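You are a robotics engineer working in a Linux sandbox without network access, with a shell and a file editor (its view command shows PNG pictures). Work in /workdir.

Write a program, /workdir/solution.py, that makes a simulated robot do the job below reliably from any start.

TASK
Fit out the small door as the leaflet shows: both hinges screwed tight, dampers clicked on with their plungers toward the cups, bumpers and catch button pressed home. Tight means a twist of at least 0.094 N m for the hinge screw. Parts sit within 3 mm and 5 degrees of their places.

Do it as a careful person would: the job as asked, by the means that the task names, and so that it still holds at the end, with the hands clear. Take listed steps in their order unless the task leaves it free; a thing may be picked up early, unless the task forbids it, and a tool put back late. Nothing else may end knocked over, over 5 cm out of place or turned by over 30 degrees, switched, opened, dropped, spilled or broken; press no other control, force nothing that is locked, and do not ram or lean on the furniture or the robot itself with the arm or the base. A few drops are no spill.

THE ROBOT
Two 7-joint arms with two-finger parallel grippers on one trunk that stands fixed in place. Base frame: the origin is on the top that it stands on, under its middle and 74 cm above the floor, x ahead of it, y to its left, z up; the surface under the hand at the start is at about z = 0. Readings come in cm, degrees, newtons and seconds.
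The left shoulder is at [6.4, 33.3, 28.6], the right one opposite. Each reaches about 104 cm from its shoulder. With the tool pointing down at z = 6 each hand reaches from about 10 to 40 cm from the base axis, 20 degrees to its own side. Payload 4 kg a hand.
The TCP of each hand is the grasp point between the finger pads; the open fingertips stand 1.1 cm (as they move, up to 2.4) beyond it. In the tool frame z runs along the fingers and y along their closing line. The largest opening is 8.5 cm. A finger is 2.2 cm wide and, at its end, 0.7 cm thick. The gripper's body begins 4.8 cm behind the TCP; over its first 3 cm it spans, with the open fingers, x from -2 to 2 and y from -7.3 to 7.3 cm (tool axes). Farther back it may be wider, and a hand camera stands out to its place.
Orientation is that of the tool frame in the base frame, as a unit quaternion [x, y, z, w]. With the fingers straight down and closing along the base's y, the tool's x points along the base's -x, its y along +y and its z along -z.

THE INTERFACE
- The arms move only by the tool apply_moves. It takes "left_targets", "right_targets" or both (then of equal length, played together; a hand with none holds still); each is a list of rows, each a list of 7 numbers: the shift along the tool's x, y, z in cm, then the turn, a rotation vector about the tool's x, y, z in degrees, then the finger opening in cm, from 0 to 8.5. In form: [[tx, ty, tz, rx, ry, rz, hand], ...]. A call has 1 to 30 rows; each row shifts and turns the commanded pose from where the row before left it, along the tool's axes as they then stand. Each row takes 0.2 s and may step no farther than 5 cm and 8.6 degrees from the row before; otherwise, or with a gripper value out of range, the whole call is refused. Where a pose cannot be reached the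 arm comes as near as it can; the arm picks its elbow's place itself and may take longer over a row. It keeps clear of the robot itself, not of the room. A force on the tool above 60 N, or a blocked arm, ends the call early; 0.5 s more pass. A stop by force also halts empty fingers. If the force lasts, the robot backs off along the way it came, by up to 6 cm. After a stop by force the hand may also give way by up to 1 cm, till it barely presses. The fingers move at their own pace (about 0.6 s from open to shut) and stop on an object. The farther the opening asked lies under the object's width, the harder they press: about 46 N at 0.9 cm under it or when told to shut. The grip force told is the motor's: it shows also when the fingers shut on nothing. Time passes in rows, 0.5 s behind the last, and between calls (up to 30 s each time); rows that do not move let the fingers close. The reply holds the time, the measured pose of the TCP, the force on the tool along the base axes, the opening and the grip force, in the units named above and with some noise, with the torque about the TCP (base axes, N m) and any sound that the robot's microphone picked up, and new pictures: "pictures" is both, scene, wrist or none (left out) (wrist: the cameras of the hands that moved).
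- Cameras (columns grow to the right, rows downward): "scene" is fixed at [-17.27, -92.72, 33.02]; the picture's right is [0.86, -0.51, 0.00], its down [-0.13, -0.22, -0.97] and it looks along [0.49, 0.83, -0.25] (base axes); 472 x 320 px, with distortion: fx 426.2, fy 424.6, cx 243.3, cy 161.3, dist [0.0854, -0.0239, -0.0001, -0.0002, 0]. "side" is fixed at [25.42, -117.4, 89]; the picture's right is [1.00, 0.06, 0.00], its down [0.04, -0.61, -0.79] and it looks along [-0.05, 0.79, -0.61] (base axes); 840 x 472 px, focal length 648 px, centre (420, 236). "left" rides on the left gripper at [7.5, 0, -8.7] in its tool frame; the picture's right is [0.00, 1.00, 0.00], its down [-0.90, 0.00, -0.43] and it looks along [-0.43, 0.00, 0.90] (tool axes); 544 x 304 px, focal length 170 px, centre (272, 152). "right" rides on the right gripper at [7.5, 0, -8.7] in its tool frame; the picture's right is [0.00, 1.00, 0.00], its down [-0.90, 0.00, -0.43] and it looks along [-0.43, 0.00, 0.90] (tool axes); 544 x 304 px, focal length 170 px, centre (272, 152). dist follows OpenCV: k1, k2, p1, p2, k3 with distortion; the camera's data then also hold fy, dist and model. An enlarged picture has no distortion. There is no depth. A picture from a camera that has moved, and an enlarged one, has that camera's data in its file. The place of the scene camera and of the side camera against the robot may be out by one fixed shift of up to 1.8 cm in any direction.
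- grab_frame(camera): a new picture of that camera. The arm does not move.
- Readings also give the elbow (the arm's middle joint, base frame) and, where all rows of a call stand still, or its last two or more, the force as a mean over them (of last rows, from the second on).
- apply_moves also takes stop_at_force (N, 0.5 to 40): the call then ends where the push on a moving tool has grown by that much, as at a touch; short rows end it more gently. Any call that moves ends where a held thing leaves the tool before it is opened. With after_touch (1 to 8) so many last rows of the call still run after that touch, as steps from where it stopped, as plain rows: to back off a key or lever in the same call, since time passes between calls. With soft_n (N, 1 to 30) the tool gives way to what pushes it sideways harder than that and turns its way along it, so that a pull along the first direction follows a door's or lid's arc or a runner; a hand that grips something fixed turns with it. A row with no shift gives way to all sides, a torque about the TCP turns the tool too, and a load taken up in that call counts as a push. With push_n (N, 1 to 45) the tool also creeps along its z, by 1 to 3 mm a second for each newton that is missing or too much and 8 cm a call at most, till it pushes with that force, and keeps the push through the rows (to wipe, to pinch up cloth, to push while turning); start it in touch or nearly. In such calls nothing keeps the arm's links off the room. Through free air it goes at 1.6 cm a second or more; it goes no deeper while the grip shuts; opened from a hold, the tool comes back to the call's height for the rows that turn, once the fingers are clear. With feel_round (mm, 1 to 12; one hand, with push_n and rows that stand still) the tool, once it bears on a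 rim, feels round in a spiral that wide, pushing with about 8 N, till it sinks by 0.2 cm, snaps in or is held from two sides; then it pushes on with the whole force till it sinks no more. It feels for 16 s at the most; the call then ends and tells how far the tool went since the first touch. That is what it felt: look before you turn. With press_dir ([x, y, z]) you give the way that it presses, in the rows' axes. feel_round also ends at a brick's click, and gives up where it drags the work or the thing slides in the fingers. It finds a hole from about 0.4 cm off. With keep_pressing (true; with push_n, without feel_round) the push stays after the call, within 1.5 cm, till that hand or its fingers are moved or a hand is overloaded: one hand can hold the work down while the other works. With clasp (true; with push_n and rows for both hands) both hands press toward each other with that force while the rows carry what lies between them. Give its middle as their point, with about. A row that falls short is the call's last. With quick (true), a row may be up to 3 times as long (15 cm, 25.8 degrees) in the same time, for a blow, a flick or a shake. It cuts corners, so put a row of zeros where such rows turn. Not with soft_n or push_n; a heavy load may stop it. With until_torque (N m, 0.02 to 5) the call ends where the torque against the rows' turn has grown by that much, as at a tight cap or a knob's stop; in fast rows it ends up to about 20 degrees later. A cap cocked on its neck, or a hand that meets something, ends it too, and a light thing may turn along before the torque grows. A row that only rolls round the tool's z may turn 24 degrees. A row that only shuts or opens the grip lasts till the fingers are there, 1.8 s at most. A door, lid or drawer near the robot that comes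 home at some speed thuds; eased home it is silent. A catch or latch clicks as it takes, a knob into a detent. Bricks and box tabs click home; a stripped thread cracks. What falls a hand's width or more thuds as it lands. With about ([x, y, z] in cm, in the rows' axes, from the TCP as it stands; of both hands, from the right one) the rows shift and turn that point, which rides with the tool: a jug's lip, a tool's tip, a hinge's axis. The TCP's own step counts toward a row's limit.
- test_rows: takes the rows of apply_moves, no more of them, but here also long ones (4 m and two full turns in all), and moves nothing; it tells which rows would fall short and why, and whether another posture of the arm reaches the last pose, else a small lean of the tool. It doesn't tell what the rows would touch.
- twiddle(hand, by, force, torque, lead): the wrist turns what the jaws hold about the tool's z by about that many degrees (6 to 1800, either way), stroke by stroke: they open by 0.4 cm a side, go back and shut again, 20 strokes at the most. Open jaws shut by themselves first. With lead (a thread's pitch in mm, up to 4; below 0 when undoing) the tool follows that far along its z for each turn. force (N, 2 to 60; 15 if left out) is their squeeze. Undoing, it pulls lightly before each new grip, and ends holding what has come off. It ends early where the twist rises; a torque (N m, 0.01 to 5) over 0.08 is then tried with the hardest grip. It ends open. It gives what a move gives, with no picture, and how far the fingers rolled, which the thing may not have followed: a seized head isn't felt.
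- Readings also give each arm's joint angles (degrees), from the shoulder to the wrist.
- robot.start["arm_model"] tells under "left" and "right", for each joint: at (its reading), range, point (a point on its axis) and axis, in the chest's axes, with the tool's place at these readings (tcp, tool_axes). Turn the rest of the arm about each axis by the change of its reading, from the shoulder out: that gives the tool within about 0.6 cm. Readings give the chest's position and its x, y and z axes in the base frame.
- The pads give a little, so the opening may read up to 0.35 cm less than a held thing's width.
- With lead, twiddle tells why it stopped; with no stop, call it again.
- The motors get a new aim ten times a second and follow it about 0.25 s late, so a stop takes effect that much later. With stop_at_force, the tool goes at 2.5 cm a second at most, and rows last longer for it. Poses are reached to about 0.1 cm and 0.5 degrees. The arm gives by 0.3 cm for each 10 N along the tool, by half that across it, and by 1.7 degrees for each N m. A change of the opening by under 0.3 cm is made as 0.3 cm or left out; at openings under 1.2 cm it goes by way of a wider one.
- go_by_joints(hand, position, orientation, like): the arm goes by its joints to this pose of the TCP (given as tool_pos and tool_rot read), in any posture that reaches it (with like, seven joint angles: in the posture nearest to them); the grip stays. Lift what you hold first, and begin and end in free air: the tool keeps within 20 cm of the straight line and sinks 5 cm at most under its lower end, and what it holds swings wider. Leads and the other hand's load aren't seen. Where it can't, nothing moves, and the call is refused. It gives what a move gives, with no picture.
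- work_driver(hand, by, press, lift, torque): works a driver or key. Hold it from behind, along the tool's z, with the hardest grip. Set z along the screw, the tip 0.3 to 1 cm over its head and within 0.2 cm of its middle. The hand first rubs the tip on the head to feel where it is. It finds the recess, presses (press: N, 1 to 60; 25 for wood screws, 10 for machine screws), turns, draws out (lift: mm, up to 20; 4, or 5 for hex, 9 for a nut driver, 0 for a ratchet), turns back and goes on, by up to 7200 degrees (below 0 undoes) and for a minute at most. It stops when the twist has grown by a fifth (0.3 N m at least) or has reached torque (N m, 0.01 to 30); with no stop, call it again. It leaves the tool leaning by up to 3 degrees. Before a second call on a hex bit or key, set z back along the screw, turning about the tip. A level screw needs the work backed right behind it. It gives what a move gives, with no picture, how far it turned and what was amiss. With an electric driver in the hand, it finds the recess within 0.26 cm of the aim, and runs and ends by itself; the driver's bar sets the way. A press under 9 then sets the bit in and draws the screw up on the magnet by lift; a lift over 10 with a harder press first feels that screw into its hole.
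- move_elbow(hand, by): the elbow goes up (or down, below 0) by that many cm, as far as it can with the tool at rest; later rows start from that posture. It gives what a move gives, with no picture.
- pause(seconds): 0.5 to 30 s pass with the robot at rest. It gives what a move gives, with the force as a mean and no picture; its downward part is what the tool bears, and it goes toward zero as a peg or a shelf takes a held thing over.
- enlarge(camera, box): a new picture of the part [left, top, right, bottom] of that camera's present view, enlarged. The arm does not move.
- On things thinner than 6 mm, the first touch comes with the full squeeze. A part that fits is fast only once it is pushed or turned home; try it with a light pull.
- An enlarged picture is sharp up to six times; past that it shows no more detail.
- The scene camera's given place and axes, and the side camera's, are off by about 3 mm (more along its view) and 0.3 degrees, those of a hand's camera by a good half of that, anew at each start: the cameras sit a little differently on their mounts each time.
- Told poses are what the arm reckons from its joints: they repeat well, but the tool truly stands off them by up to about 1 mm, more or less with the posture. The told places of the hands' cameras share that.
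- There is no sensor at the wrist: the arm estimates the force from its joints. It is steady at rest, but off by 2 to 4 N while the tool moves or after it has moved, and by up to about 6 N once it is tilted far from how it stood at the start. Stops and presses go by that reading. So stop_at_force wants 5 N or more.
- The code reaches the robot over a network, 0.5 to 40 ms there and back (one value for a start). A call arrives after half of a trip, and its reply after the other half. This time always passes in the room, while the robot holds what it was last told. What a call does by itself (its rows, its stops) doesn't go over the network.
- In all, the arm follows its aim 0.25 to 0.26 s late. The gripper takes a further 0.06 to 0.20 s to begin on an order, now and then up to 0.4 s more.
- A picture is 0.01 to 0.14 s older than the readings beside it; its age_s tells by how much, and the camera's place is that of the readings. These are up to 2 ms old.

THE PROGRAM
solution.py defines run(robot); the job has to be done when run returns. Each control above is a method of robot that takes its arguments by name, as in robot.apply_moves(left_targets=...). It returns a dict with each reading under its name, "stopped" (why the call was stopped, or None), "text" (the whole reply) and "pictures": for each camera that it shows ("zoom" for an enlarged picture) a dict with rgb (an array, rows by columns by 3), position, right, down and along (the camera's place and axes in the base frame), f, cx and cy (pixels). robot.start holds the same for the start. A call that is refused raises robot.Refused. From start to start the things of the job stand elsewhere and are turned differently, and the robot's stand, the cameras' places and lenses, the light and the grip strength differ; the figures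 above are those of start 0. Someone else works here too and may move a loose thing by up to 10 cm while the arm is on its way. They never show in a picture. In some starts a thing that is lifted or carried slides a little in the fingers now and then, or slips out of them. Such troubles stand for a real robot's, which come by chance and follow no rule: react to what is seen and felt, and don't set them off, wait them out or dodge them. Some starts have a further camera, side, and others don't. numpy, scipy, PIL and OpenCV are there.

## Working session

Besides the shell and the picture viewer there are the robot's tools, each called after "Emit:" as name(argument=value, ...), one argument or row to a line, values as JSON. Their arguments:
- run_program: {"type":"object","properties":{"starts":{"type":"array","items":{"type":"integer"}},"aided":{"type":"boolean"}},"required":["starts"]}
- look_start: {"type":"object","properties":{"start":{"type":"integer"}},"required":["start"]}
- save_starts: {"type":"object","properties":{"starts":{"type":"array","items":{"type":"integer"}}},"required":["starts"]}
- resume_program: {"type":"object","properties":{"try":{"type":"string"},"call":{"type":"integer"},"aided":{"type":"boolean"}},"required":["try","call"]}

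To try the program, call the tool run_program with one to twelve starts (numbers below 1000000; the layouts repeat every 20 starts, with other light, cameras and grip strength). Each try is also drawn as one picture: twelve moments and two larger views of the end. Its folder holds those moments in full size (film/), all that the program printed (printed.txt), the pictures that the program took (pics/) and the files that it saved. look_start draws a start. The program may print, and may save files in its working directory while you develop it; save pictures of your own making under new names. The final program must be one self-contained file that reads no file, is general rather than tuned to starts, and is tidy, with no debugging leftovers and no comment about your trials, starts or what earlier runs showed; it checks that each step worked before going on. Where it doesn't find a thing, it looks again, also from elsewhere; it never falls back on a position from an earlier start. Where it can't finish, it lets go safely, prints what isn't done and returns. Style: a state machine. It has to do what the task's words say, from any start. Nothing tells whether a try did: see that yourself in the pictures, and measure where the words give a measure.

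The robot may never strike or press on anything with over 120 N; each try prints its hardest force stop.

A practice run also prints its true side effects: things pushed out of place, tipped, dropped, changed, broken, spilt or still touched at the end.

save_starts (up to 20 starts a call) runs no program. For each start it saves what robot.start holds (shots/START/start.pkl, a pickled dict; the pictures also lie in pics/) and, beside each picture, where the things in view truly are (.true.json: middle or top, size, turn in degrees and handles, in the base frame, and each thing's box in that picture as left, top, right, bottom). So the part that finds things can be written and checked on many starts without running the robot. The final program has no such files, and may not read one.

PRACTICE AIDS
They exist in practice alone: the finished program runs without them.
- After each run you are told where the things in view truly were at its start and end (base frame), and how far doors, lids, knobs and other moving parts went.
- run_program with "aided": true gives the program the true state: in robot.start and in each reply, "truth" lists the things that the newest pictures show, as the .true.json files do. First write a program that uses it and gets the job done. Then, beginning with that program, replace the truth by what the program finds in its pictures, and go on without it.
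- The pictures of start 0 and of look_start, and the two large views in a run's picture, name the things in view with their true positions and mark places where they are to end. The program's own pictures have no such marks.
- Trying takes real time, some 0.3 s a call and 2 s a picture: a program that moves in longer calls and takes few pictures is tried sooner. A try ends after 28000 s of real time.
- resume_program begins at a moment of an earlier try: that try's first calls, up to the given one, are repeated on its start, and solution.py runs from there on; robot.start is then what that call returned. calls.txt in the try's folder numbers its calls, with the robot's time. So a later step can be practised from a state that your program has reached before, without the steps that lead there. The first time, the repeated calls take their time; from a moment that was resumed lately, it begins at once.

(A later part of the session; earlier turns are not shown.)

```bash
cd /workdir && cat src/k_handle.py src/j_track.py src/j_survey.py
```

```text
# ----------------------------------------------------------------------------- handling things

class Handler(Finder):
    """Picks things up, passes them from hand to hand and puts them down."""

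    def seatings(self, hand, grasp, seats, ground):
        """The tool poses (each with a cost) that bring a thing in a grasp to one of some seats, best first."""
        poses = [seat @ grasp.tool for seat in seats]
        spares = hand.access(poses, grasp.opening, ground)
        options = [(2.0 * max(0.0, 0.8 - spare) + hand.view_cost(hover(pose), seat.pos[None] + 0.3 * UP)
                    + 0.02 * hand.effort(hand.goal, pose), pose)
                   for seat, pose, spare in zip(seats, poses, spares) if spare > 0.1]
        return sorted(options, key=lambda option: option[0])

    def rated(self, thing, grasps):
        """The grasps that a hand can take (cost, hand, grasp), best first."""
        grasps = [grasp for grasp in grasps if thing.pose.at(grasp.tips)[:, 2].min() > thing.ground + 0.02]
        options, marks = [], thing.pose.at(0.8 * thing.solid.middles)
        for hand, opening in product(self.hands, {grasp.opening for grasp in grasps}):
            some = [grasp for grasp in grasps if grasp.opening == opening]
            poses = [thing.pose @ grasp.tool for grasp in some]
            for grasp, pose, spare in zip(some, poses, hand.access(poses, opening, thing.ground, [thing])):
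                if spare > TOUCHING:
                    cost = 5.0 * grasp.use + grasp.cost + 12.0 * max(0.0, 0.3 - spare) + 0.5 * max(0.0, 1.5 - spare)
                    cost += 0.03 * np.linalg.norm(lean_and_yaw(pose.rot)[0]) + 0.02 * np.linalg.norm(pose.pos - hand.kin.shoulder)
                    cost += hand.view_cost(hover(pose), marks)
                    cost += sum(4.0 * (hand is who and np.linalg.norm(to_vector(rot.T @ pose.rot)) < 25.0)
                                for who, rot in thing.tried)
                    options.append((cost, hand, grasp))
        return sorted(options, key=lambda option: option[0])

    def ways_to_take(self, thing, seats):
        """Yields the ways (cost, hand, grasp) that bring a thing nearer to one of some seats, best first."""
        def useful(hand, grasp):
            if grasp.use == PASS:
                hand, grasp = hand.other, thing.offered((1.0, 0.0))
            return self.seatings(hand, grasp, seats, DOOR_TOP)

        def sift(options):
            return (way for way in sorted(options, key=lambda way: way[0]) if way[2].use == MOVE or useful(*way[1:]))

        options = self.rated(thing, thing.grasps())
        yield from sift(way for way in options if way[0] < 16.0)
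        yield from sift([way for way in options if way[0] >= 16.0] + self.rated(thing, thing.awkward_grasps()))
        yield from ((cost + 20.0, hand, grasp.serving(MOVE)) for cost, hand, grasp in options)

    def pick(self, hand, thing, grasp):
        """Takes a thing up."""
        thing.tried.append((hand, (thing.pose @ grasp.tool).rot))
        self.use(hand).grip(grasp.opening)
        hand.go(hover(thing.pose @ grasp.tool).raised(thing.standoff))
        if thing.refit(hand.look(thing.pose.at(thing.solid.corners), 0.9), self.room) < thing.likeness:
            raise Lost(thing, thing.pose.pos, "is not where it was")
        self.come_down(hand, thing, grasp)
        width = hand.grip(0.0)
        if not max(0.3, grasp.width - 0.7) < width < grasp.width + 0.45:
            hand.grip(grasp.opening)
            raise Lost(thing, thing.pose.pos, "did not come between the fingers")
        grasp.tool = thing.pose.inverse() @ hand.pose.shifted(hand.goal.rot[:, 1] * hand.pose.local(thing.pose.at(grasp.point))[1])
        hand.held, hand.grasp = thing, grasp
        self.room.forget(thing)
        hand.line(hand.goal.raised(thing.lift), 0.3 * thing.lift, stop_at_force=25.0)
        hand.check_load()

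    def come_down(self, hand, thing, grasp):
        """Brings the open fingers round a thing. Next to a wall they come down
        a little away from it, and where they must nearly touch the ground they feel for it."""
        pose = thing.pose @ grasp.tool
        shifts = [np.zeros(3)] + [0.45 * unit(np.cross(UP, side * pose.rot[:, 1])) for side in (-1, 1)]
        shifts += [side * 0.15 * unit(pose.rot[:, 1] * (1, 1, 0)) for side in (-1, 1)]
        spares = hand.access([pose.shifted(shift) for shift in shifts], grasp.opening, thing.ground, [thing])
        aside = pose.shifted(shifts[np.argmax(spares) if 0.0 < np.max(spares) - 0.1 > spares[0] < 0.4 else 0])
        low = thing.pose.at(grasp.tips)[:, 2].min() - thing.ground < 0.15
        if thing.standoff:
            hand.move(hover(aside), 1.0)
        hand.move(aside.raised(1.0))
        hand.move(aside.raised(0.5), 0.25)
        short = hand.feel(aside, 0.3 if low else 0.0, firm=0.26)
        if short is not None and short > 0.3:
            raise Failed(f"the fingers can't get down to the {thing.name}")
        hand.line(Pose(np.r_[pose.pos[:2], hand.goal.pos[2] + 0.04 * low], pose.rot), 0.12, stop_at_force=7.0)

    def let_go(self, hand):
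        """Opens the fingers and takes the hand up."""
        lift = hand.held.lift
        hand.grip(hand.grasp.opening)
        hand.held = hand.grasp = None
        hand.move(hand.goal.raised(lift))

    def set_down(self, hand, seats):
        """Puts the load down on the door's free middle, turned so that it can be taken better."""
        thing, door = hand.held, self.things["door"].pose
        height = thing.pose.pos[2] - thing.pose.at(thing.whole.corners)[:, 2].min()
        spots = [door.at((x, y, height)) for x, y in product((-7.0, 0.0, 7.0), (-1.0, 4.0))]
        spots = [spot for spot in spots if all(np.linalg.norm(spot - other.pose.pos) > 5.0 for other in self.room.loose)]
        rests = [Pose(spot, rot_z(yaw) @ thing.pose.rot) for spot in spots for yaw in range(0, 360, 30)]
        options = self.seatings(hand, hand.grasp, rests, DOOR_TOP)
        options.sort(key=lambda option: option[0] + 0.1 * np.linalg.norm(option[1].pos[:2] - (33.0, 0.0)))

        def laid(pose):
            twin = copy(thing)
            twin.pose, twin.ground, twin.tried = pose @ hand.grasp.tool.inverse(), DOOR_TOP, []
            return twin

        def helps(pose):
            return next(self.ways_to_take(laid(pose), seats), (99.0,))[0] < 10.0

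        poses = [pose for _, pose in options[:24]]
        for pose in chain(filter(helps, poses), poses):
            if hand.travel(pose.raised(1.5)):
                hand.check_load()
                hand.move(pose.raised(0.6), 0.3)
                hand.feel(pose, 0.8)
                thing = laid(pose)
                self.let_go(hand)
                self.room.loose.append(thing)
                return thing
        raise Failed(f"there is no room to put the {thing.name} down")

    def meetings(self, giver):
        """Yields the giver's pose, the taker's pose and the taker's grasp for passing a part over, best first."""
        taker, offers = giver.other, [giver.held.offered(side * giver.grasp.tool.rot[:, 1]) for side in (-1, 1)]
        rots = [rot_z(yaw) @ rot_y(tilt) @ rot_z(roll) for yaw in range(0, 360, 30)
                for tilt in (35.0, 50.0, 65.0, 90.0) for roll in range(0, 360, 30)]
        rots = [rot for rot in rots if (rot @ giver.grasp.tool.rot)[2, 2] < 0.1 and rot[1, 2] * taker.side > -0.1]
        options = []
        for x, y, z in product((26.0, 33.0), (-8.0, 4.0), (11.0, 20.0)):
            parts = [Pose((x, y, z), rot) for rot in rots]
            gives = [part @ giver.grasp.tool for part in parts]
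            for offer in offers:
                takes = [part @ offer.tool for part in parts]
                costs = giver.strain(gives) + taker.strain(takes) + taker.strain([take.backed(4.0) for take in takes])
                options += [(cost + 0.1 * z + 0.03 * giver.effort(giver.goal, give), give, take, offer)
                            for cost, give, take in zip(costs, gives, takes) if cost < 50.0]
        for _, give, take, offer in sorted(options, key=lambda option: option[0])[:300]:
            boxes = giver.outline([give], giver.gap, giver.load)[0]
            if (giver.spare([give, give.backed(4.0)], alone=True).min() > 1.2
                    and taker.spare([take, take.backed(4.0)], offer.opening, alone=True).min() > 1.2
                    and gaps(taker.outline([take.backed(3.0)], offer.opening, None)[0], boxes, 3.0).min() > 1.5):
                yield give, take, offer

    def pass_over(self, giver):
        """Passes a part that is held by its stem to the other hand, which takes its head."""
        taker, part = giver.other, giver.held
        for give, take, offer in islice(self.meetings(giver), 12):
            self.use(giver)
            taker.grip(offer.opening)
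            aside = 4.5 * take.rot[:, 1] * np.sign(take.rot[:, 1] @ give.rot[:, 2] + 1e-6)
            if giver.travel(give) and taker.travel(take.backed(3.0).shifted(aside)):
                break
        else:
            raise Failed("the hands find no place to meet")
        guess = giver.pose @ giver.load.pose
        views = [taker.look(guess.pos, 2.0)]
        taker.move(take.backed(3.0), 1.5)
        views.append(taker.look(guess.pos, 2.0))
        giver.reply = taker.reply
        giver.check_load()
        seen, score = fit_offered(part.peg, guess, views, Body(fingers(round(giver.gap, 1)), giver.pose))
        if score < CLEAR:
            raise Failed(f"the {part.name} is not where the {giver.name} hand should hold it")
        take = seen @ offer.tool
        taker.move(take.backed(0.9))
        taker.feel(take, 0.0, take.rot[:, 2])
        if abs(taker.grip(0.0) - offer.width) > 0.2:
            taker.grip(offer.opening)
            taker.move(taker.goal.backed(3.0))
            raise Failed(f"the {taker.name} hand missed the {part.name}'s head")
        giver.grip(giver.grasp.opening + 0.3)
        taker.held, taker.grasp, giver.held, giver.grasp = part, offer, None, None
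        giver.move(giver.goal.backed(4.0), 1.0)
        giver.park()
        return taker


# ----------------------------------------------------------------------------- keeping track of loose things

class Finder(Bench):
    """Finds the loose things, and finds them again when they are not where they were."""

    def sweep(self, near):
        """Yields views from above, each with its middle: first round a place, then all over the table."""
        close = [np.array([near[0] + x, near[1] + y, 0.0]) for x, y in ((-7, 0), (7, 0), (0, -12), (0, 12))]
        far = [np.array([x, y, 0.0]) for x in (16.0, 30.0, 44.0) for y in (-54.0, -36.0, -18.0, 0.0, 18.0, 36.0)]
        for point in close + sorted(far, key=lambda point: np.linalg.norm(point[:2] - near[:2])):
            view = self.nearest_hand(point).look_at(point, 35.0, 17.0, density=16.0)
            if view:
                yield view, point

    def closer(self, point, distance, margin, lean, unlike=None):
        """A close view of a point by whichever hand can get one."""
        hand = self.nearest_hand(point)
        return (hand.look_at(point, distance, margin, lean, unlike)
                or hand.other.look_at(point, distance, margin, lean, unlike))

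    def spot_large(self, view, middle):
        """Takes note of the hinges and dampers in a view."""
        room = self.room
        for _, (pose, _) in find_hinges(view, middle, 22.0, room.fittings + room.loose + room.named("door")):
            close = self.closer(pose.at((3.0, 0.0, 0.0)), 24.0, 5.5, 30.0, view)
            pose, score = fit_hinge([close, view], pose, room.fittings) if close else (pose, 0.0)
            if score > Hinge.likeness:
                room.loose.append(Hinge(pose, ground_at(pose.at((1.0, 0.0, 0.0)), room.grounds)))
        for _, (pose, score) in find_dampers(view, middle, 22.0, room.fittings + room.loose + room.named("door")):
            if score > Damper.likeness:
                room.loose.append(Damper(pose, BOARD_TOP))

    def spot_small(self, view, middle, checked):
        """Takes a close look at whatever in a view may be a small part and was not yet checked."""
        room, scale = self.room, view.scale(middle)
        evidence = unlike_ground(view, scale, room.grounds, room.fittings + room.loose)
        for point in sorted(blobs(view, evidence, scale, room.grounds), key=lambda point: point[1]):
            if np.linalg.norm(point - middle) < 20.0 and all(np.linalg.norm(point - other) > 1.2 for other in checked):
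                checked.append(point)
                self.inspect(point)

    def inspect(self, point):
        """Takes note of the small part that rests near a point, if there is one."""
        first = self.closer(point + 0.4 * UP, 21.0, 2.6, 10.0)
        second = first and self.closer(point + 0.4 * UP, 21.0, 2.6, 45.0, first)
        part = first and identify([view for view in (first, second) if view], point, self.room)
        if part:
            self.room.loose[:] = [thing for thing in self.room.loose if np.linalg.norm(thing.pose.pos - part.pose.pos) > 0.7]
            self.room.loose.append(part)
        return part

    def known(self, name):
        return [thing for thing in self.room.loose if thing.name == name]

    def find(self, name, near):
        """Looks round until a loose thing of some name is known."""
        checked = []
        for view, middle in self.sweep(near):
            if name in ("hinge", "damper"):
                self.spot_large(view, middle)
            else:
                self.spot_small(view, middle, checked)
            if self.known(name):
                return
        raise Failed(f"no {name} found")

    def find_door_again(self, hand):
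        door = self.things["door"].pose
        known = [body for body in self.room.fittings if body not in self.room.named("fitted")]
        for lean in (0.0, 20.0):
            view = hand.look_at(door.pos, 42.0, 26.0, lean, density=10.0)
            pose = view and fit_door(view, door, known)
            if pose:
                return self.place_door(pose)
        raise Failed("the door is not to be found")


# ----------------------------------------------------------------------------- surveying the table

class Bench:
    """The two hands and the room, and the ways of finding things in it."""

    def __init__(self, robot):
        self.robot = robot
        self.left, self.right = self.hands = Hand(robot, "left"), Hand(robot, "right")
        self.left.other, self.right.other = self.right, self.left
        self.room = self.left.room = self.right.room = Room([hand.kin.shoulder for hand in self.hands])
        self.things = self.room.things

    def use(self, hand):
        """Gets the other hand out of this one's way."""
        hand.other.park()
        return hand

    def nearest_hand(self, point):
        return self.left if point[1] > -5.0 else self.right

    def overviews(self, near, density, hand=None):
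        """Yields wide views from above, those nearest to a place first, each with its middle."""
        places = [np.array([x, y, 0.0]) for x in (26.0, 35.0) for y in (-48.0, -28.0, -8.0, 8.0, 28.0, 48.0)]
        for place in sorted(places, key=lambda place: np.linalg.norm(place[:2] - near[:2])):
            viewer = self.use(hand or self.nearest_hand(place))
            if viewer.travel(Pose(place + (1.0, 0.0, 32.0), aim(180.0))):
                yield viewer.look(place + corners(span(20.0), span(22.0), (0.0,)), 0.0, density), place

    def scan(self, what, near, density, finder):
        """Looks from one place after another until the finder finds something."""
        for view, place in self.overviews(np.array(near), density):
            found = finder(view, place)
            if found is not None:
                return found
        raise Failed(f"{what} not found")

    def place_door(self, door):
        """Takes note of where the door is, and of what is fitted to it."""
        if "door" in self.things:
            change = door @ self.things["door"].pose.inverse()
            for body in self.room.named("door", "fitted"):
                body.pose = change @ body.pose
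        else:
            self.things["door"] = Body(DOOR, door)

    def find_door(self):
        def finder(view, place):
            door = match_door(find_holes(view, DOOR_TOP, place, 32.0))
            return door and (door, view)

        middle, found = np.array([34.0, -2.0, 0.0]), None
        if self.use(self.left).travel(Pose(middle + (-2.0, 0.0, 36.0), aim(-90.0, -8.0))):
            found = finder(self.left.look(middle + corners(span(29.0), span(26.0), (0.0,)), 0.0, 10.0), middle)
        door, view = found or self.scan("the door", middle, 13.0, finder)
        self.place_door(door)
        return view

    def calibrate(self, hand):
        """Finds the mount and the colour cast of a hand's camera from the door."""
        door, views = self.things["door"].pose, []
        outward = heading(door.pos - self.use(hand).kin.shoulder)
        for yaw, pitch in ((60.0, 0.0), (140.0, -25.0), (220.0, 20.0), (300.0, -10.0)):
            stations = [Eye.station(door.pos, distance, aim(outward + yaw, share * pitch), 16.0)
                        for share, distance in ((1.0, 38.0), (0.6, 38.0), (1.0, 42.0), (0.3, 42.0), (0.0, 44.0))]
            if any(hand.kin.reaches([s])[0] and hand.spare([s])[0] > 1.0 and hand.travel(s) for s in stations):
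                views.append(hand.look(door.at(DOOR_HOLES), 1.0, 13.0))
        hand.eye.mount, door, miss = calibrate(views, door)
        if miss > 0.06:
            raise Failed(f"the {hand.name} camera's views of the door disagree")
        hand.eye.white = views[0].white + whiteness(views[0], door)
        self.place_door(Pose(np.r_[door.pos[:2], DOOR_TOP], door.rot))

    def find_drivers(self):
        def finder(view, place):
            driver = find_driver(view, DRIVER, DRIVER_TOP, green, place, 28.0)
            other = find_driver(view, HAND_DRIVER, HAND_DRIVER_TOP, orange, place, 28.0)
            return driver and other and (driver, other, view)

        driver, other, view = self.scan("the screwdrivers", (35.0, -28.0), 8.0, finder)
        block = find_block([view], driver, other)
        self.things["driver"] = Body(DRIVER_ZONE, Pose(driver.pos, block.rot))
        self.things["hand driver"] = Body(HAND_DRIVER_ZONE, Pose(other.pos, block.rot))
        self.things["block"] = Body(BLOCK, block)

    def find_board(self, name, solid, near):
        self.things.pop(name, None)
        known = list(self.things.values())
        pose = self.scan(f"the {name}", near, 15.0, lambda view, place: find_board(view, solid, place, 28.0, known))
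        self.things[name] = Body(solid, pose)

    def survey(self):
        """Finds the things that stand on the table, and calibrates both cameras."""
        for hand in self.hands:
            hand.line(Pose(np.r_[hand.goal.pos[:2], max(31.0, hand.goal.pos[2])], hand.goal.rot))
        self.things["unknown"] = Body(UNKNOWN, Pose(np.zeros(3)))
        view = self.find_door()
        self.left.eye.white = view.white + whiteness(view, self.things["door"].pose)
        door = [self.things["door"]]
        leaflet = find_leaflet(view.balanced(self.left.eye.white), (50.0, 0.0), 40.0, door)
        leaflet = leaflet or self.scan("the leaflet", (35.0, 0.0), 8.0, lambda v, place: find_leaflet(v, place, 45.0, door))
        self.things["leaflet"] = Body(LEAFLET_ZONE, leaflet)
        self.find_drivers()
        del self.things["unknown"]
        self.calibrate(self.right)
        self.calibrate(self.left)
        self.find_board("hinge board", HINGE_BOARD, (35.0, 28.0))
        self.find_drivers()
        self.find_board("screw board", SCREW_BOARD, (26.0, -28.0))
```

```bash
cd /workdir && cat src/l_fit.py src/l_screw.py src/m_job.py
```

```text
# ----------------------------------------------------------------------------- fitting things to the door

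class Place:
    """Where a thing goes: a seat on the door or on a fitted hinge, and the marks there that the camera aims by."""

    def __init__(self, name, number, base, seat, marks, peg=None):
        self.name, self.label, self.base, self.seat, self.peg = name, f"{name} {number}", base, seat, peg
        self.marks = np.atleast_2d(marks)


def leaflet_places():
    """The places in the leaflet's order. A small part's seat is where its tip is level with the door's face."""
    hinges = [Place("hinge", k + 1, "door", Pose(HINGE_SEATS[k] + FLANGE * UP, rot_z(-90.0)), SCREW_HOLES[2 * k:2 * k + 2])
              for k in range(2)]
    screws = [Place("screw", 2 * k + j + 1, f"fitted hinge {k + 1}", Pose(hole + (SCREW.tip - FLANGE) * UP), hole, SCREW)
              for k in range(2) for j, hole in enumerate(FLANGE_HOLES)]
    dampers = [Place("damper", k + 1, f"fitted hinge {k + 1}", Pose((4.9, 0.0, 2.87), rot_z(180.0)),
                     np.vstack([FLANGE_HOLES, (7.2, 0.0, ARM_TOP)])) for k in range(2)]
    bumpers = [Place("bumper", k + 1, "door", Pose(hole + BUMPER.tip * UP), hole, BUMPER) for k, hole in enumerate(BUMPER_HOLES)]
    button = Place(BUTTON.name, 1, "door", Pose(BUTTON_HOLE + BUTTON.tip * UP), BUTTON_HOLE, BUTTON)
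    return hinges + screws + dampers + bumpers + [button]


# Where else to try when a thing does not go in where it was aimed.
PROBES = [np.zeros(3)] + [reach * level(way + 150.0 * reach) for reach in (0.12, 0.22) for way in range(0, 360, 60)]


class Fitter(Handler):
    """Fits what a hand holds to its place."""

    def seats(self, place):
        seat = self.things[place.base].pose @ place.seat
        return [seat.nudged(turned=(0.0, 0.0, yaw)) for yaw in range(0, 360, 20 if place.peg else 360)]

    def bring(self, hand, place, grasp, height):
        """Takes the hand to above a place. Gives the function that tells the tool's pose at the seat."""
        base = self.things[place.base]
        for _, pose in self.seatings(self.use(hand), grasp, self.seats(place), DOOR_TOP)[:8]:
            if hand.travel(pose.raised(height)):
                hand.check_load()
                seat = base.pose.inverse() @ pose @ grasp.tool.inverse()
                return lambda: base.pose @ seat @ grasp.tool
        raise Failed(f"the {hand.name} hand can't get to the place of {place.label}")

    def locate(self, place, view):
        """Corrects where the door is by a close view of a place on it; tells whether the view shows that place."""
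        base, door = self.things[place.base], self.things["door"].pose
        if base.solid is HINGE:
            pose, score = fit_seated_hinge(view, base.pose, [body for body in self.room.fittings if body is not base])
            if score > CLEAR:
                self.place_door(door.shifted(pose.pos - base.pose.pos))
                base.pose = pose
            return score > CLEAR
        marks = door.at(place.marks)
        holes = find_holes(view, DOOR_TOP, marks.mean(0), 4.5)
        ours, theirs = pair_up(marks, holes, 1.0)
        if len(ours) == len(marks):
            change = fit_flat(marks, holes[theirs])
            turned = abs(change.yaw) > 0.8
            self.place_door(change @ door if turned else door.shifted(holes[theirs].mean(0) - marks.mean(0)))
        return len(ours) == len(marks)

    def sight(self, hand, place, seated, heights):
        """Looks at a place past the load, and finds the door anew if the place is not there."""
        for attempt in range(3):
            marks = self.things[place.base].pose.at(place.marks)
            around = np.vstack([ring(*mark, 0.8, 8)[0] for mark in marks])
            hand.peek(seated(), around, np.array(heights) + 1.5 * attempt)
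            base = self.things[place.base]
            shown = [around, hand.goal.at(hand.load.pose.at(hand.held.whole.middles))]
            shown += [base.pose.at(FLANGE_HOLES)] * (base.solid is HINGE)
            view = hand.look(np.vstack(shown), 1.1, 40.0)
            hand.check_load()
            if self.locate(place, view):
                return view
            if attempt == 1:
                self.find_door_again(hand)
        raise Failed(f"the place of {place.label} is not to be seen")

    def gauge(self, hand, views, spread, touch=None):
        """Corrects how the load sits in the hand, and tells by how many degrees that turned it."""
        tool, score = fit_held(hand.held.whole, hand.grasp, views, spread, touch)
        if score < CLEAR:
            raise Failed(f"the {hand.held.name} does not sit in the hand as it should")
        turned = np.linalg.norm(to_vector(tool.rot.T @ hand.grasp.tool.rot))
        hand.grasp.tool = tool
        return turned

    def sink(self, hand, pose, above, beyond, enough, firm=0.26):
        """Lowers the load from above a pose until it stops less than enough short of it, trying round about."""
        for probe in PROBES:
            hand.move(pose.shifted(probe).raised(above))
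            short = hand.feel(pose.shifted(probe), beyond, firm=firm)
            hand.check_load()
            if short is None or short < enough:
                return
            hand.move(Pose(np.r_[hand.goal.pos[:2], max(pose.pos[2] + above, hand.goal.pos[2] + 0.2)], pose.rot))
        raise Failed(f"the {hand.held.name} does not go in")

    def note(self, place, solid, height=0.0):
        """Takes note of a thing at its place."""
        body = self.things[f"fitted {place.label}"] = Body(solid, self.seats(place)[0].raised(height))
        return body

    def fit_hinge(self, hand, place):
        seated = self.bring(hand, place, hand.grasp, 4.0)
        views = [hand.look(hand.goal.at(hand.load.pose.at(HINGE.corners)), 0.5, 35.0)]
        views.append(self.sight(hand, place, seated, (2.5, 4.0, 6.0)))
        self.gauge(hand, views, (0.7, 0.1, 0.4, 1.0, 8.0, 1.0))
        hand.go(seated().raised(2.6))
        self.sink(hand, seated(), 1.6, 0.3, 0.25, 0.45)
        self.let_go(hand)
        hinge = self.note(place, HINGE)
        view = hand.look(hinge.pose.at(HINGE.corners), 0.5, 35.0)
        pose, score = fit_seated_hinge(view, hinge.pose, [])
        if score < CLEAR or np.linalg.norm(pose.pos - hinge.pose.pos) > 0.4 or abs(wrap(pose.yaw - hinge.pose.yaw)) > 3.0:
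            del self.things[f"fitted {place.label}"]
            raise Lost(Hinge(pose, DOOR_TOP), pose.pos, "does not sit in its cup")
        hinge.pose = pose

    def fit_damper(self, hand, place):
        seated = self.bring(hand, place, hand.grasp, 3.0)
        views = [hand.look(hand.goal.at(hand.load.pose.at(DAMPER.corners)), 0.5)]
        views.append(self.sight(hand, place, seated, (1.5, 3.0, 5.0)))
        self.gauge(hand, views, (0.6, 0.1, 0.3, 1.0, 8.0, 1.0))
        hand.go(seated().raised(2.0))
        self.sink(hand, seated(), 1.1, 0.0, 0.5, 0.5)
        if not (hand.snapped or hand.press((15.0, 25.0, 35.0, 45.0))):
            raise Failed("the damper does not click on")
        self.let_go(hand)
        self.note(place, DAMPER)

    def fit_peg(self, hand, place):
        """Sets a small part in its hole. A tap on the door's face beside it tells where its tip is."""
        part, door = hand.held, self.things["door"]
        seated = self.bring(hand, place, hand.grasp, 2.0)
        views = [self.sight(hand, place, seated, (1.3, 2.2, 3.5))]
        inward = -np.sign(door.pose.local(seated().pos)[1]) * door.pose.rot[:, 1]
        for _ in range(3):
            tap = seated().shifted(1.9 * inward)
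            hand.go(tap.raised(1.4))
            hand.move(tap.raised(0.7), 0.35)
            if hand.feel(tap, 0.8) is None:
                raise Failed(f"the {part.name} does not stand out of the fingers")
            touch = hand.touch
            views.append(hand.look(hand.goal.at(hand.load.pose.pos), 2.0))
            hand.move(hand.goal.raised(0.9))
            if self.gauge(hand, views[-2:], (0.5, 0.08, 0.01, 6.0, 14.0, 0.1), touch) < 4.0:
                break
        if part.peg is SCREW:
            self.sink(hand, seated(), 0.75, 0.2, 0.15)
        else:
            self.sink(hand, seated().raised(-0.6), 1.05, 0.0, 0.3)
        self.let_go(hand)
        body = self.note(place, part.peg.solid, 0.0 if part.peg is SCREW else -0.75)
        view = hand.look(body.pose.pos, 2.2)
        if fit_standing(part.peg, body.pose, view) < CLEAR:
            del self.things[f"fitted {place.label}"]
            raise Lost(part, body.pose.pos, "does not stand in its hole")

    def press_home(self, hand, place):
        """Presses a bumper or button home with the shut fingertips."""
        peg = place.peg
        hand.grip(0.0)
        body = self.things.pop(f"fitted {place.label}")
        try:
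            seated = self.bring(hand, place, Grasp(aim(0.0), (0.0, 0.0, peg.top - 0.9), 0.0, 0.0, 0.0, 0.0), 2.0)
        finally:
            self.things[f"fitted {place.label}"] = body
        hand.move(seated().raised(1.0))
        if hand.feel(seated(), 0.3) is None:
            raise Failed(f"{place.label} is not in its hole")
        snapped = hand.snapped or hand.press((15.0, 25.0, 35.0, 45.0))
        proud = hand.pose.pos[2] - seated().pos[2]
        hand.move(hand.goal.raised(2.5))
        if not snapped and proud > 0.1:
            raise Failed(f"{place.label} does not go home")


# ----------------------------------------------------------------------------- driving the screws

class Screwer(Fitter):
    """Works the electric screwdriver, with the right hand."""

    def take_driver(self):
        driver = Driver(self.things["driver"].pose)
        self.pick(self.right, driver, next(driver.grasps()))
        del self.things["driver"]

    def drive(self, place):
        hand, screw = self.right, self.things[f"fitted {place.label}"]
        over = copy(place)
        over.seat = place.seat.raised(SCREW.top + DRIVER_LENGTH)
        seated = self.bring(hand, over, hand.grasp, 2.5)
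        views = [self.sight(hand, over, seated, (1.5, 3.0))]
        hand.go(seated().raised(1.5))
        views.append(hand.look(hand.goal.at(hand.load.pose.at((0.0, 0.0, -DRIVER_LENGTH))), 2.0))
        hand.feel(seated().raised(0.6), 0.0, step=0.25)
        reply = hand.take(self.robot.work_driver(hand=hand.name, by=3600, press=15, lift=4, torque=0.3))
        sunk = seated().pos[2] - hand.pose.pos[2]
        hand.play([hand.goal @ Pose(np.zeros(3), rot_z(-1.0 * k)) for k in (1, 2, 3)])
        hand.line(hand.goal.backed(1.2), 0.3)
        hand.line(hand.goal.raised(2.0), 1.0)
        if "twist has grown" not in str(reply["stopped"]) or sunk < 1.1:
            raise Failed(f"{place.label} is not tight")
        screw.pose = screw.pose.raised(-1.05)

    def return_driver(self):
        hand = self.right
        stand = hand.held.pose
        pose = stand @ hand.grasp.tool
        self.use(hand).go(pose.raised(9.0))
        self.sink(hand, pose.raised(5.5), 1.6, 0.0, 0.3)
        hand.line(pose.raised(0.5), 0.6, stop_at_force=12.0)
        hand.feel(pose, 0.5)
        self.let_go(hand)
        self.things["driver"] = Body(DRIVER_ZONE, stand)


# ----------------------------------------------------------------------------- the state machine

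class State(Enum):
    SURVEY = auto()
    CHOOSE = auto()
    FIND = auto()
    PICK = auto()
    SET_DOWN = auto()
    PASS_OVER = auto()
    FIT = auto()
    PRESS = auto()
    TAKE_DRIVER = auto()
    DRIVE = auto()
    RETURN_DRIVER = auto()
    FINISH = auto()
    END = auto()


class Job(Screwer):
    """Each state does one step, checks it, and tells the next state; a step that fails leads to recover."""

    PATIENCE = 10           # failures for one place

    def __init__(self, robot):
        super().__init__(robot)
        places = leaflet_places()
        self.steps = [(State.FIT, place) for place in places[:6]] + [(State.DRIVE, place) for place in places[2:6]]
        self.steps += [(State.FIT, place) for place in places[6:8]]
        self.steps += [(kind, place) for place in places[8:] for kind in (State.FIT, State.PRESS)]
        self.fast = set()
        self.place = None
        self.failures, self.last_seen = Counter(), {}

    @property
    def holder(self):
        return next((hand for hand in self.hands if hand.held), None)

    def open_steps(self):
        return [(kind, place) for kind, place in self.steps
                if not (f"fitted {place.label}" in self.things if kind is State.FIT else place.label in self.fast)]

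    def on_survey(self):
        self.survey()
        return State.CHOOSE

    def on_choose(self):
        kind, self.place = (self.open_steps() or [(State.FINISH, None)])[0]
        held = self.holder and self.holder.held
        if isinstance(held, Driver):
            return State.DRIVE if kind is State.DRIVE else State.RETURN_DRIVER
        if kind is not State.FIT:
            return State.TAKE_DRIVER if kind is State.DRIVE else kind
        if held:
            return {FIT: State.FIT, PASS: State.PASS_OVER, MOVE: State.SET_DOWN}[self.holder.grasp.use]
        return State.PICK if self.known(self.place.name) else State.FIND

    def on_find(self):
        board = self.things["screw board" if self.place.peg else "hinge board"]
        self.find(self.place.name, self.last_seen.pop(self.place.name, board.pose.pos))
        return State.CHOOSE

    def on_pick(self):
        seats = self.seats(self.place)
        ways = [(*way, thing) for thing in self.known(self.place.name) for way in islice(self.ways_to_take(thing, seats), 1)]
        if not ways:
            thing = self.known(self.place.name)[0]
            raise Lost(thing, thing.pose.pos, "can't be grasped where it seems to be")
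        _, hand, grasp, thing = min(ways, key=lambda way: way[0])
        self.pick(hand, thing, grasp)
        return State.CHOOSE

    def on_set_down(self):
        thing = self.set_down(self.holder, self.seats(self.place))
        if isinstance(thing, Part):
            self.room.forget(thing)
            if not self.inspect(np.r_[thing.pose.pos[:2], DOOR_TOP]):
                raise Lost(thing, thing.pose.pos, "did not stay where it was put down")
        return State.CHOOSE

    def on_pass_over(self):
        self.pass_over(self.holder)
        return State.CHOOSE

    def on_fit(self):
        {"hinge": self.fit_hinge, "damper": self.fit_damper}.get(self.place.name, self.fit_peg)(self.holder, self.place)
        return State.CHOOSE

    def on_press(self):
        self.press_home(min(self.hands, key=lambda hand: -hand.off(hand.home)[0]), self.place)
        self.fast.add(self.place.label)
        return State.CHOOSE

    def on_take_driver(self):
        self.take_driver()
        return State.CHOOSE

    def on_drive(self):
        self.drive(self.place)
        self.fast.add(self.place.label)
        return State.CHOOSE

    def on_return_driver(self):
        self.return_driver()
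        return State.CHOOSE

    def on_finish(self):
        for hand in self.hands:
            hand.park()
        return State.END

    def recover(self, state, trouble):
        """The state to go on from after a failure."""
        self.failures[self.place] += 1
        if state is State.FINISH:
            return State.END
        if self.failures[self.place] > self.PATIENCE:
            return State.FINISH
        if isinstance(trouble, Lost):
            self.room.forget(trouble.thing)
            self.last_seen[trouble.thing.name] = trouble.near
        return State.SURVEY if state is State.SURVEY else State.CHOOSE

    def step(self, state):
        try:
            return getattr(self, f"on_{state.name.lower()}")()
        except (Failed, self.robot.Refused) as trouble:
            print(f"{state.name.lower().replace('_', ' ')}: {trouble}")
            return self.recover(state, trouble)

    def run(self, state=State.SURVEY):
        while state is not State.END:
            state = self.step(state)
        left = [place.label for _, place in self.open_steps()]
        print("Not done: " + ", ".join(dict.fromkeys(left)) if left else "The door is fitted out.")


def run(robot):
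    Job(robot).run()
```

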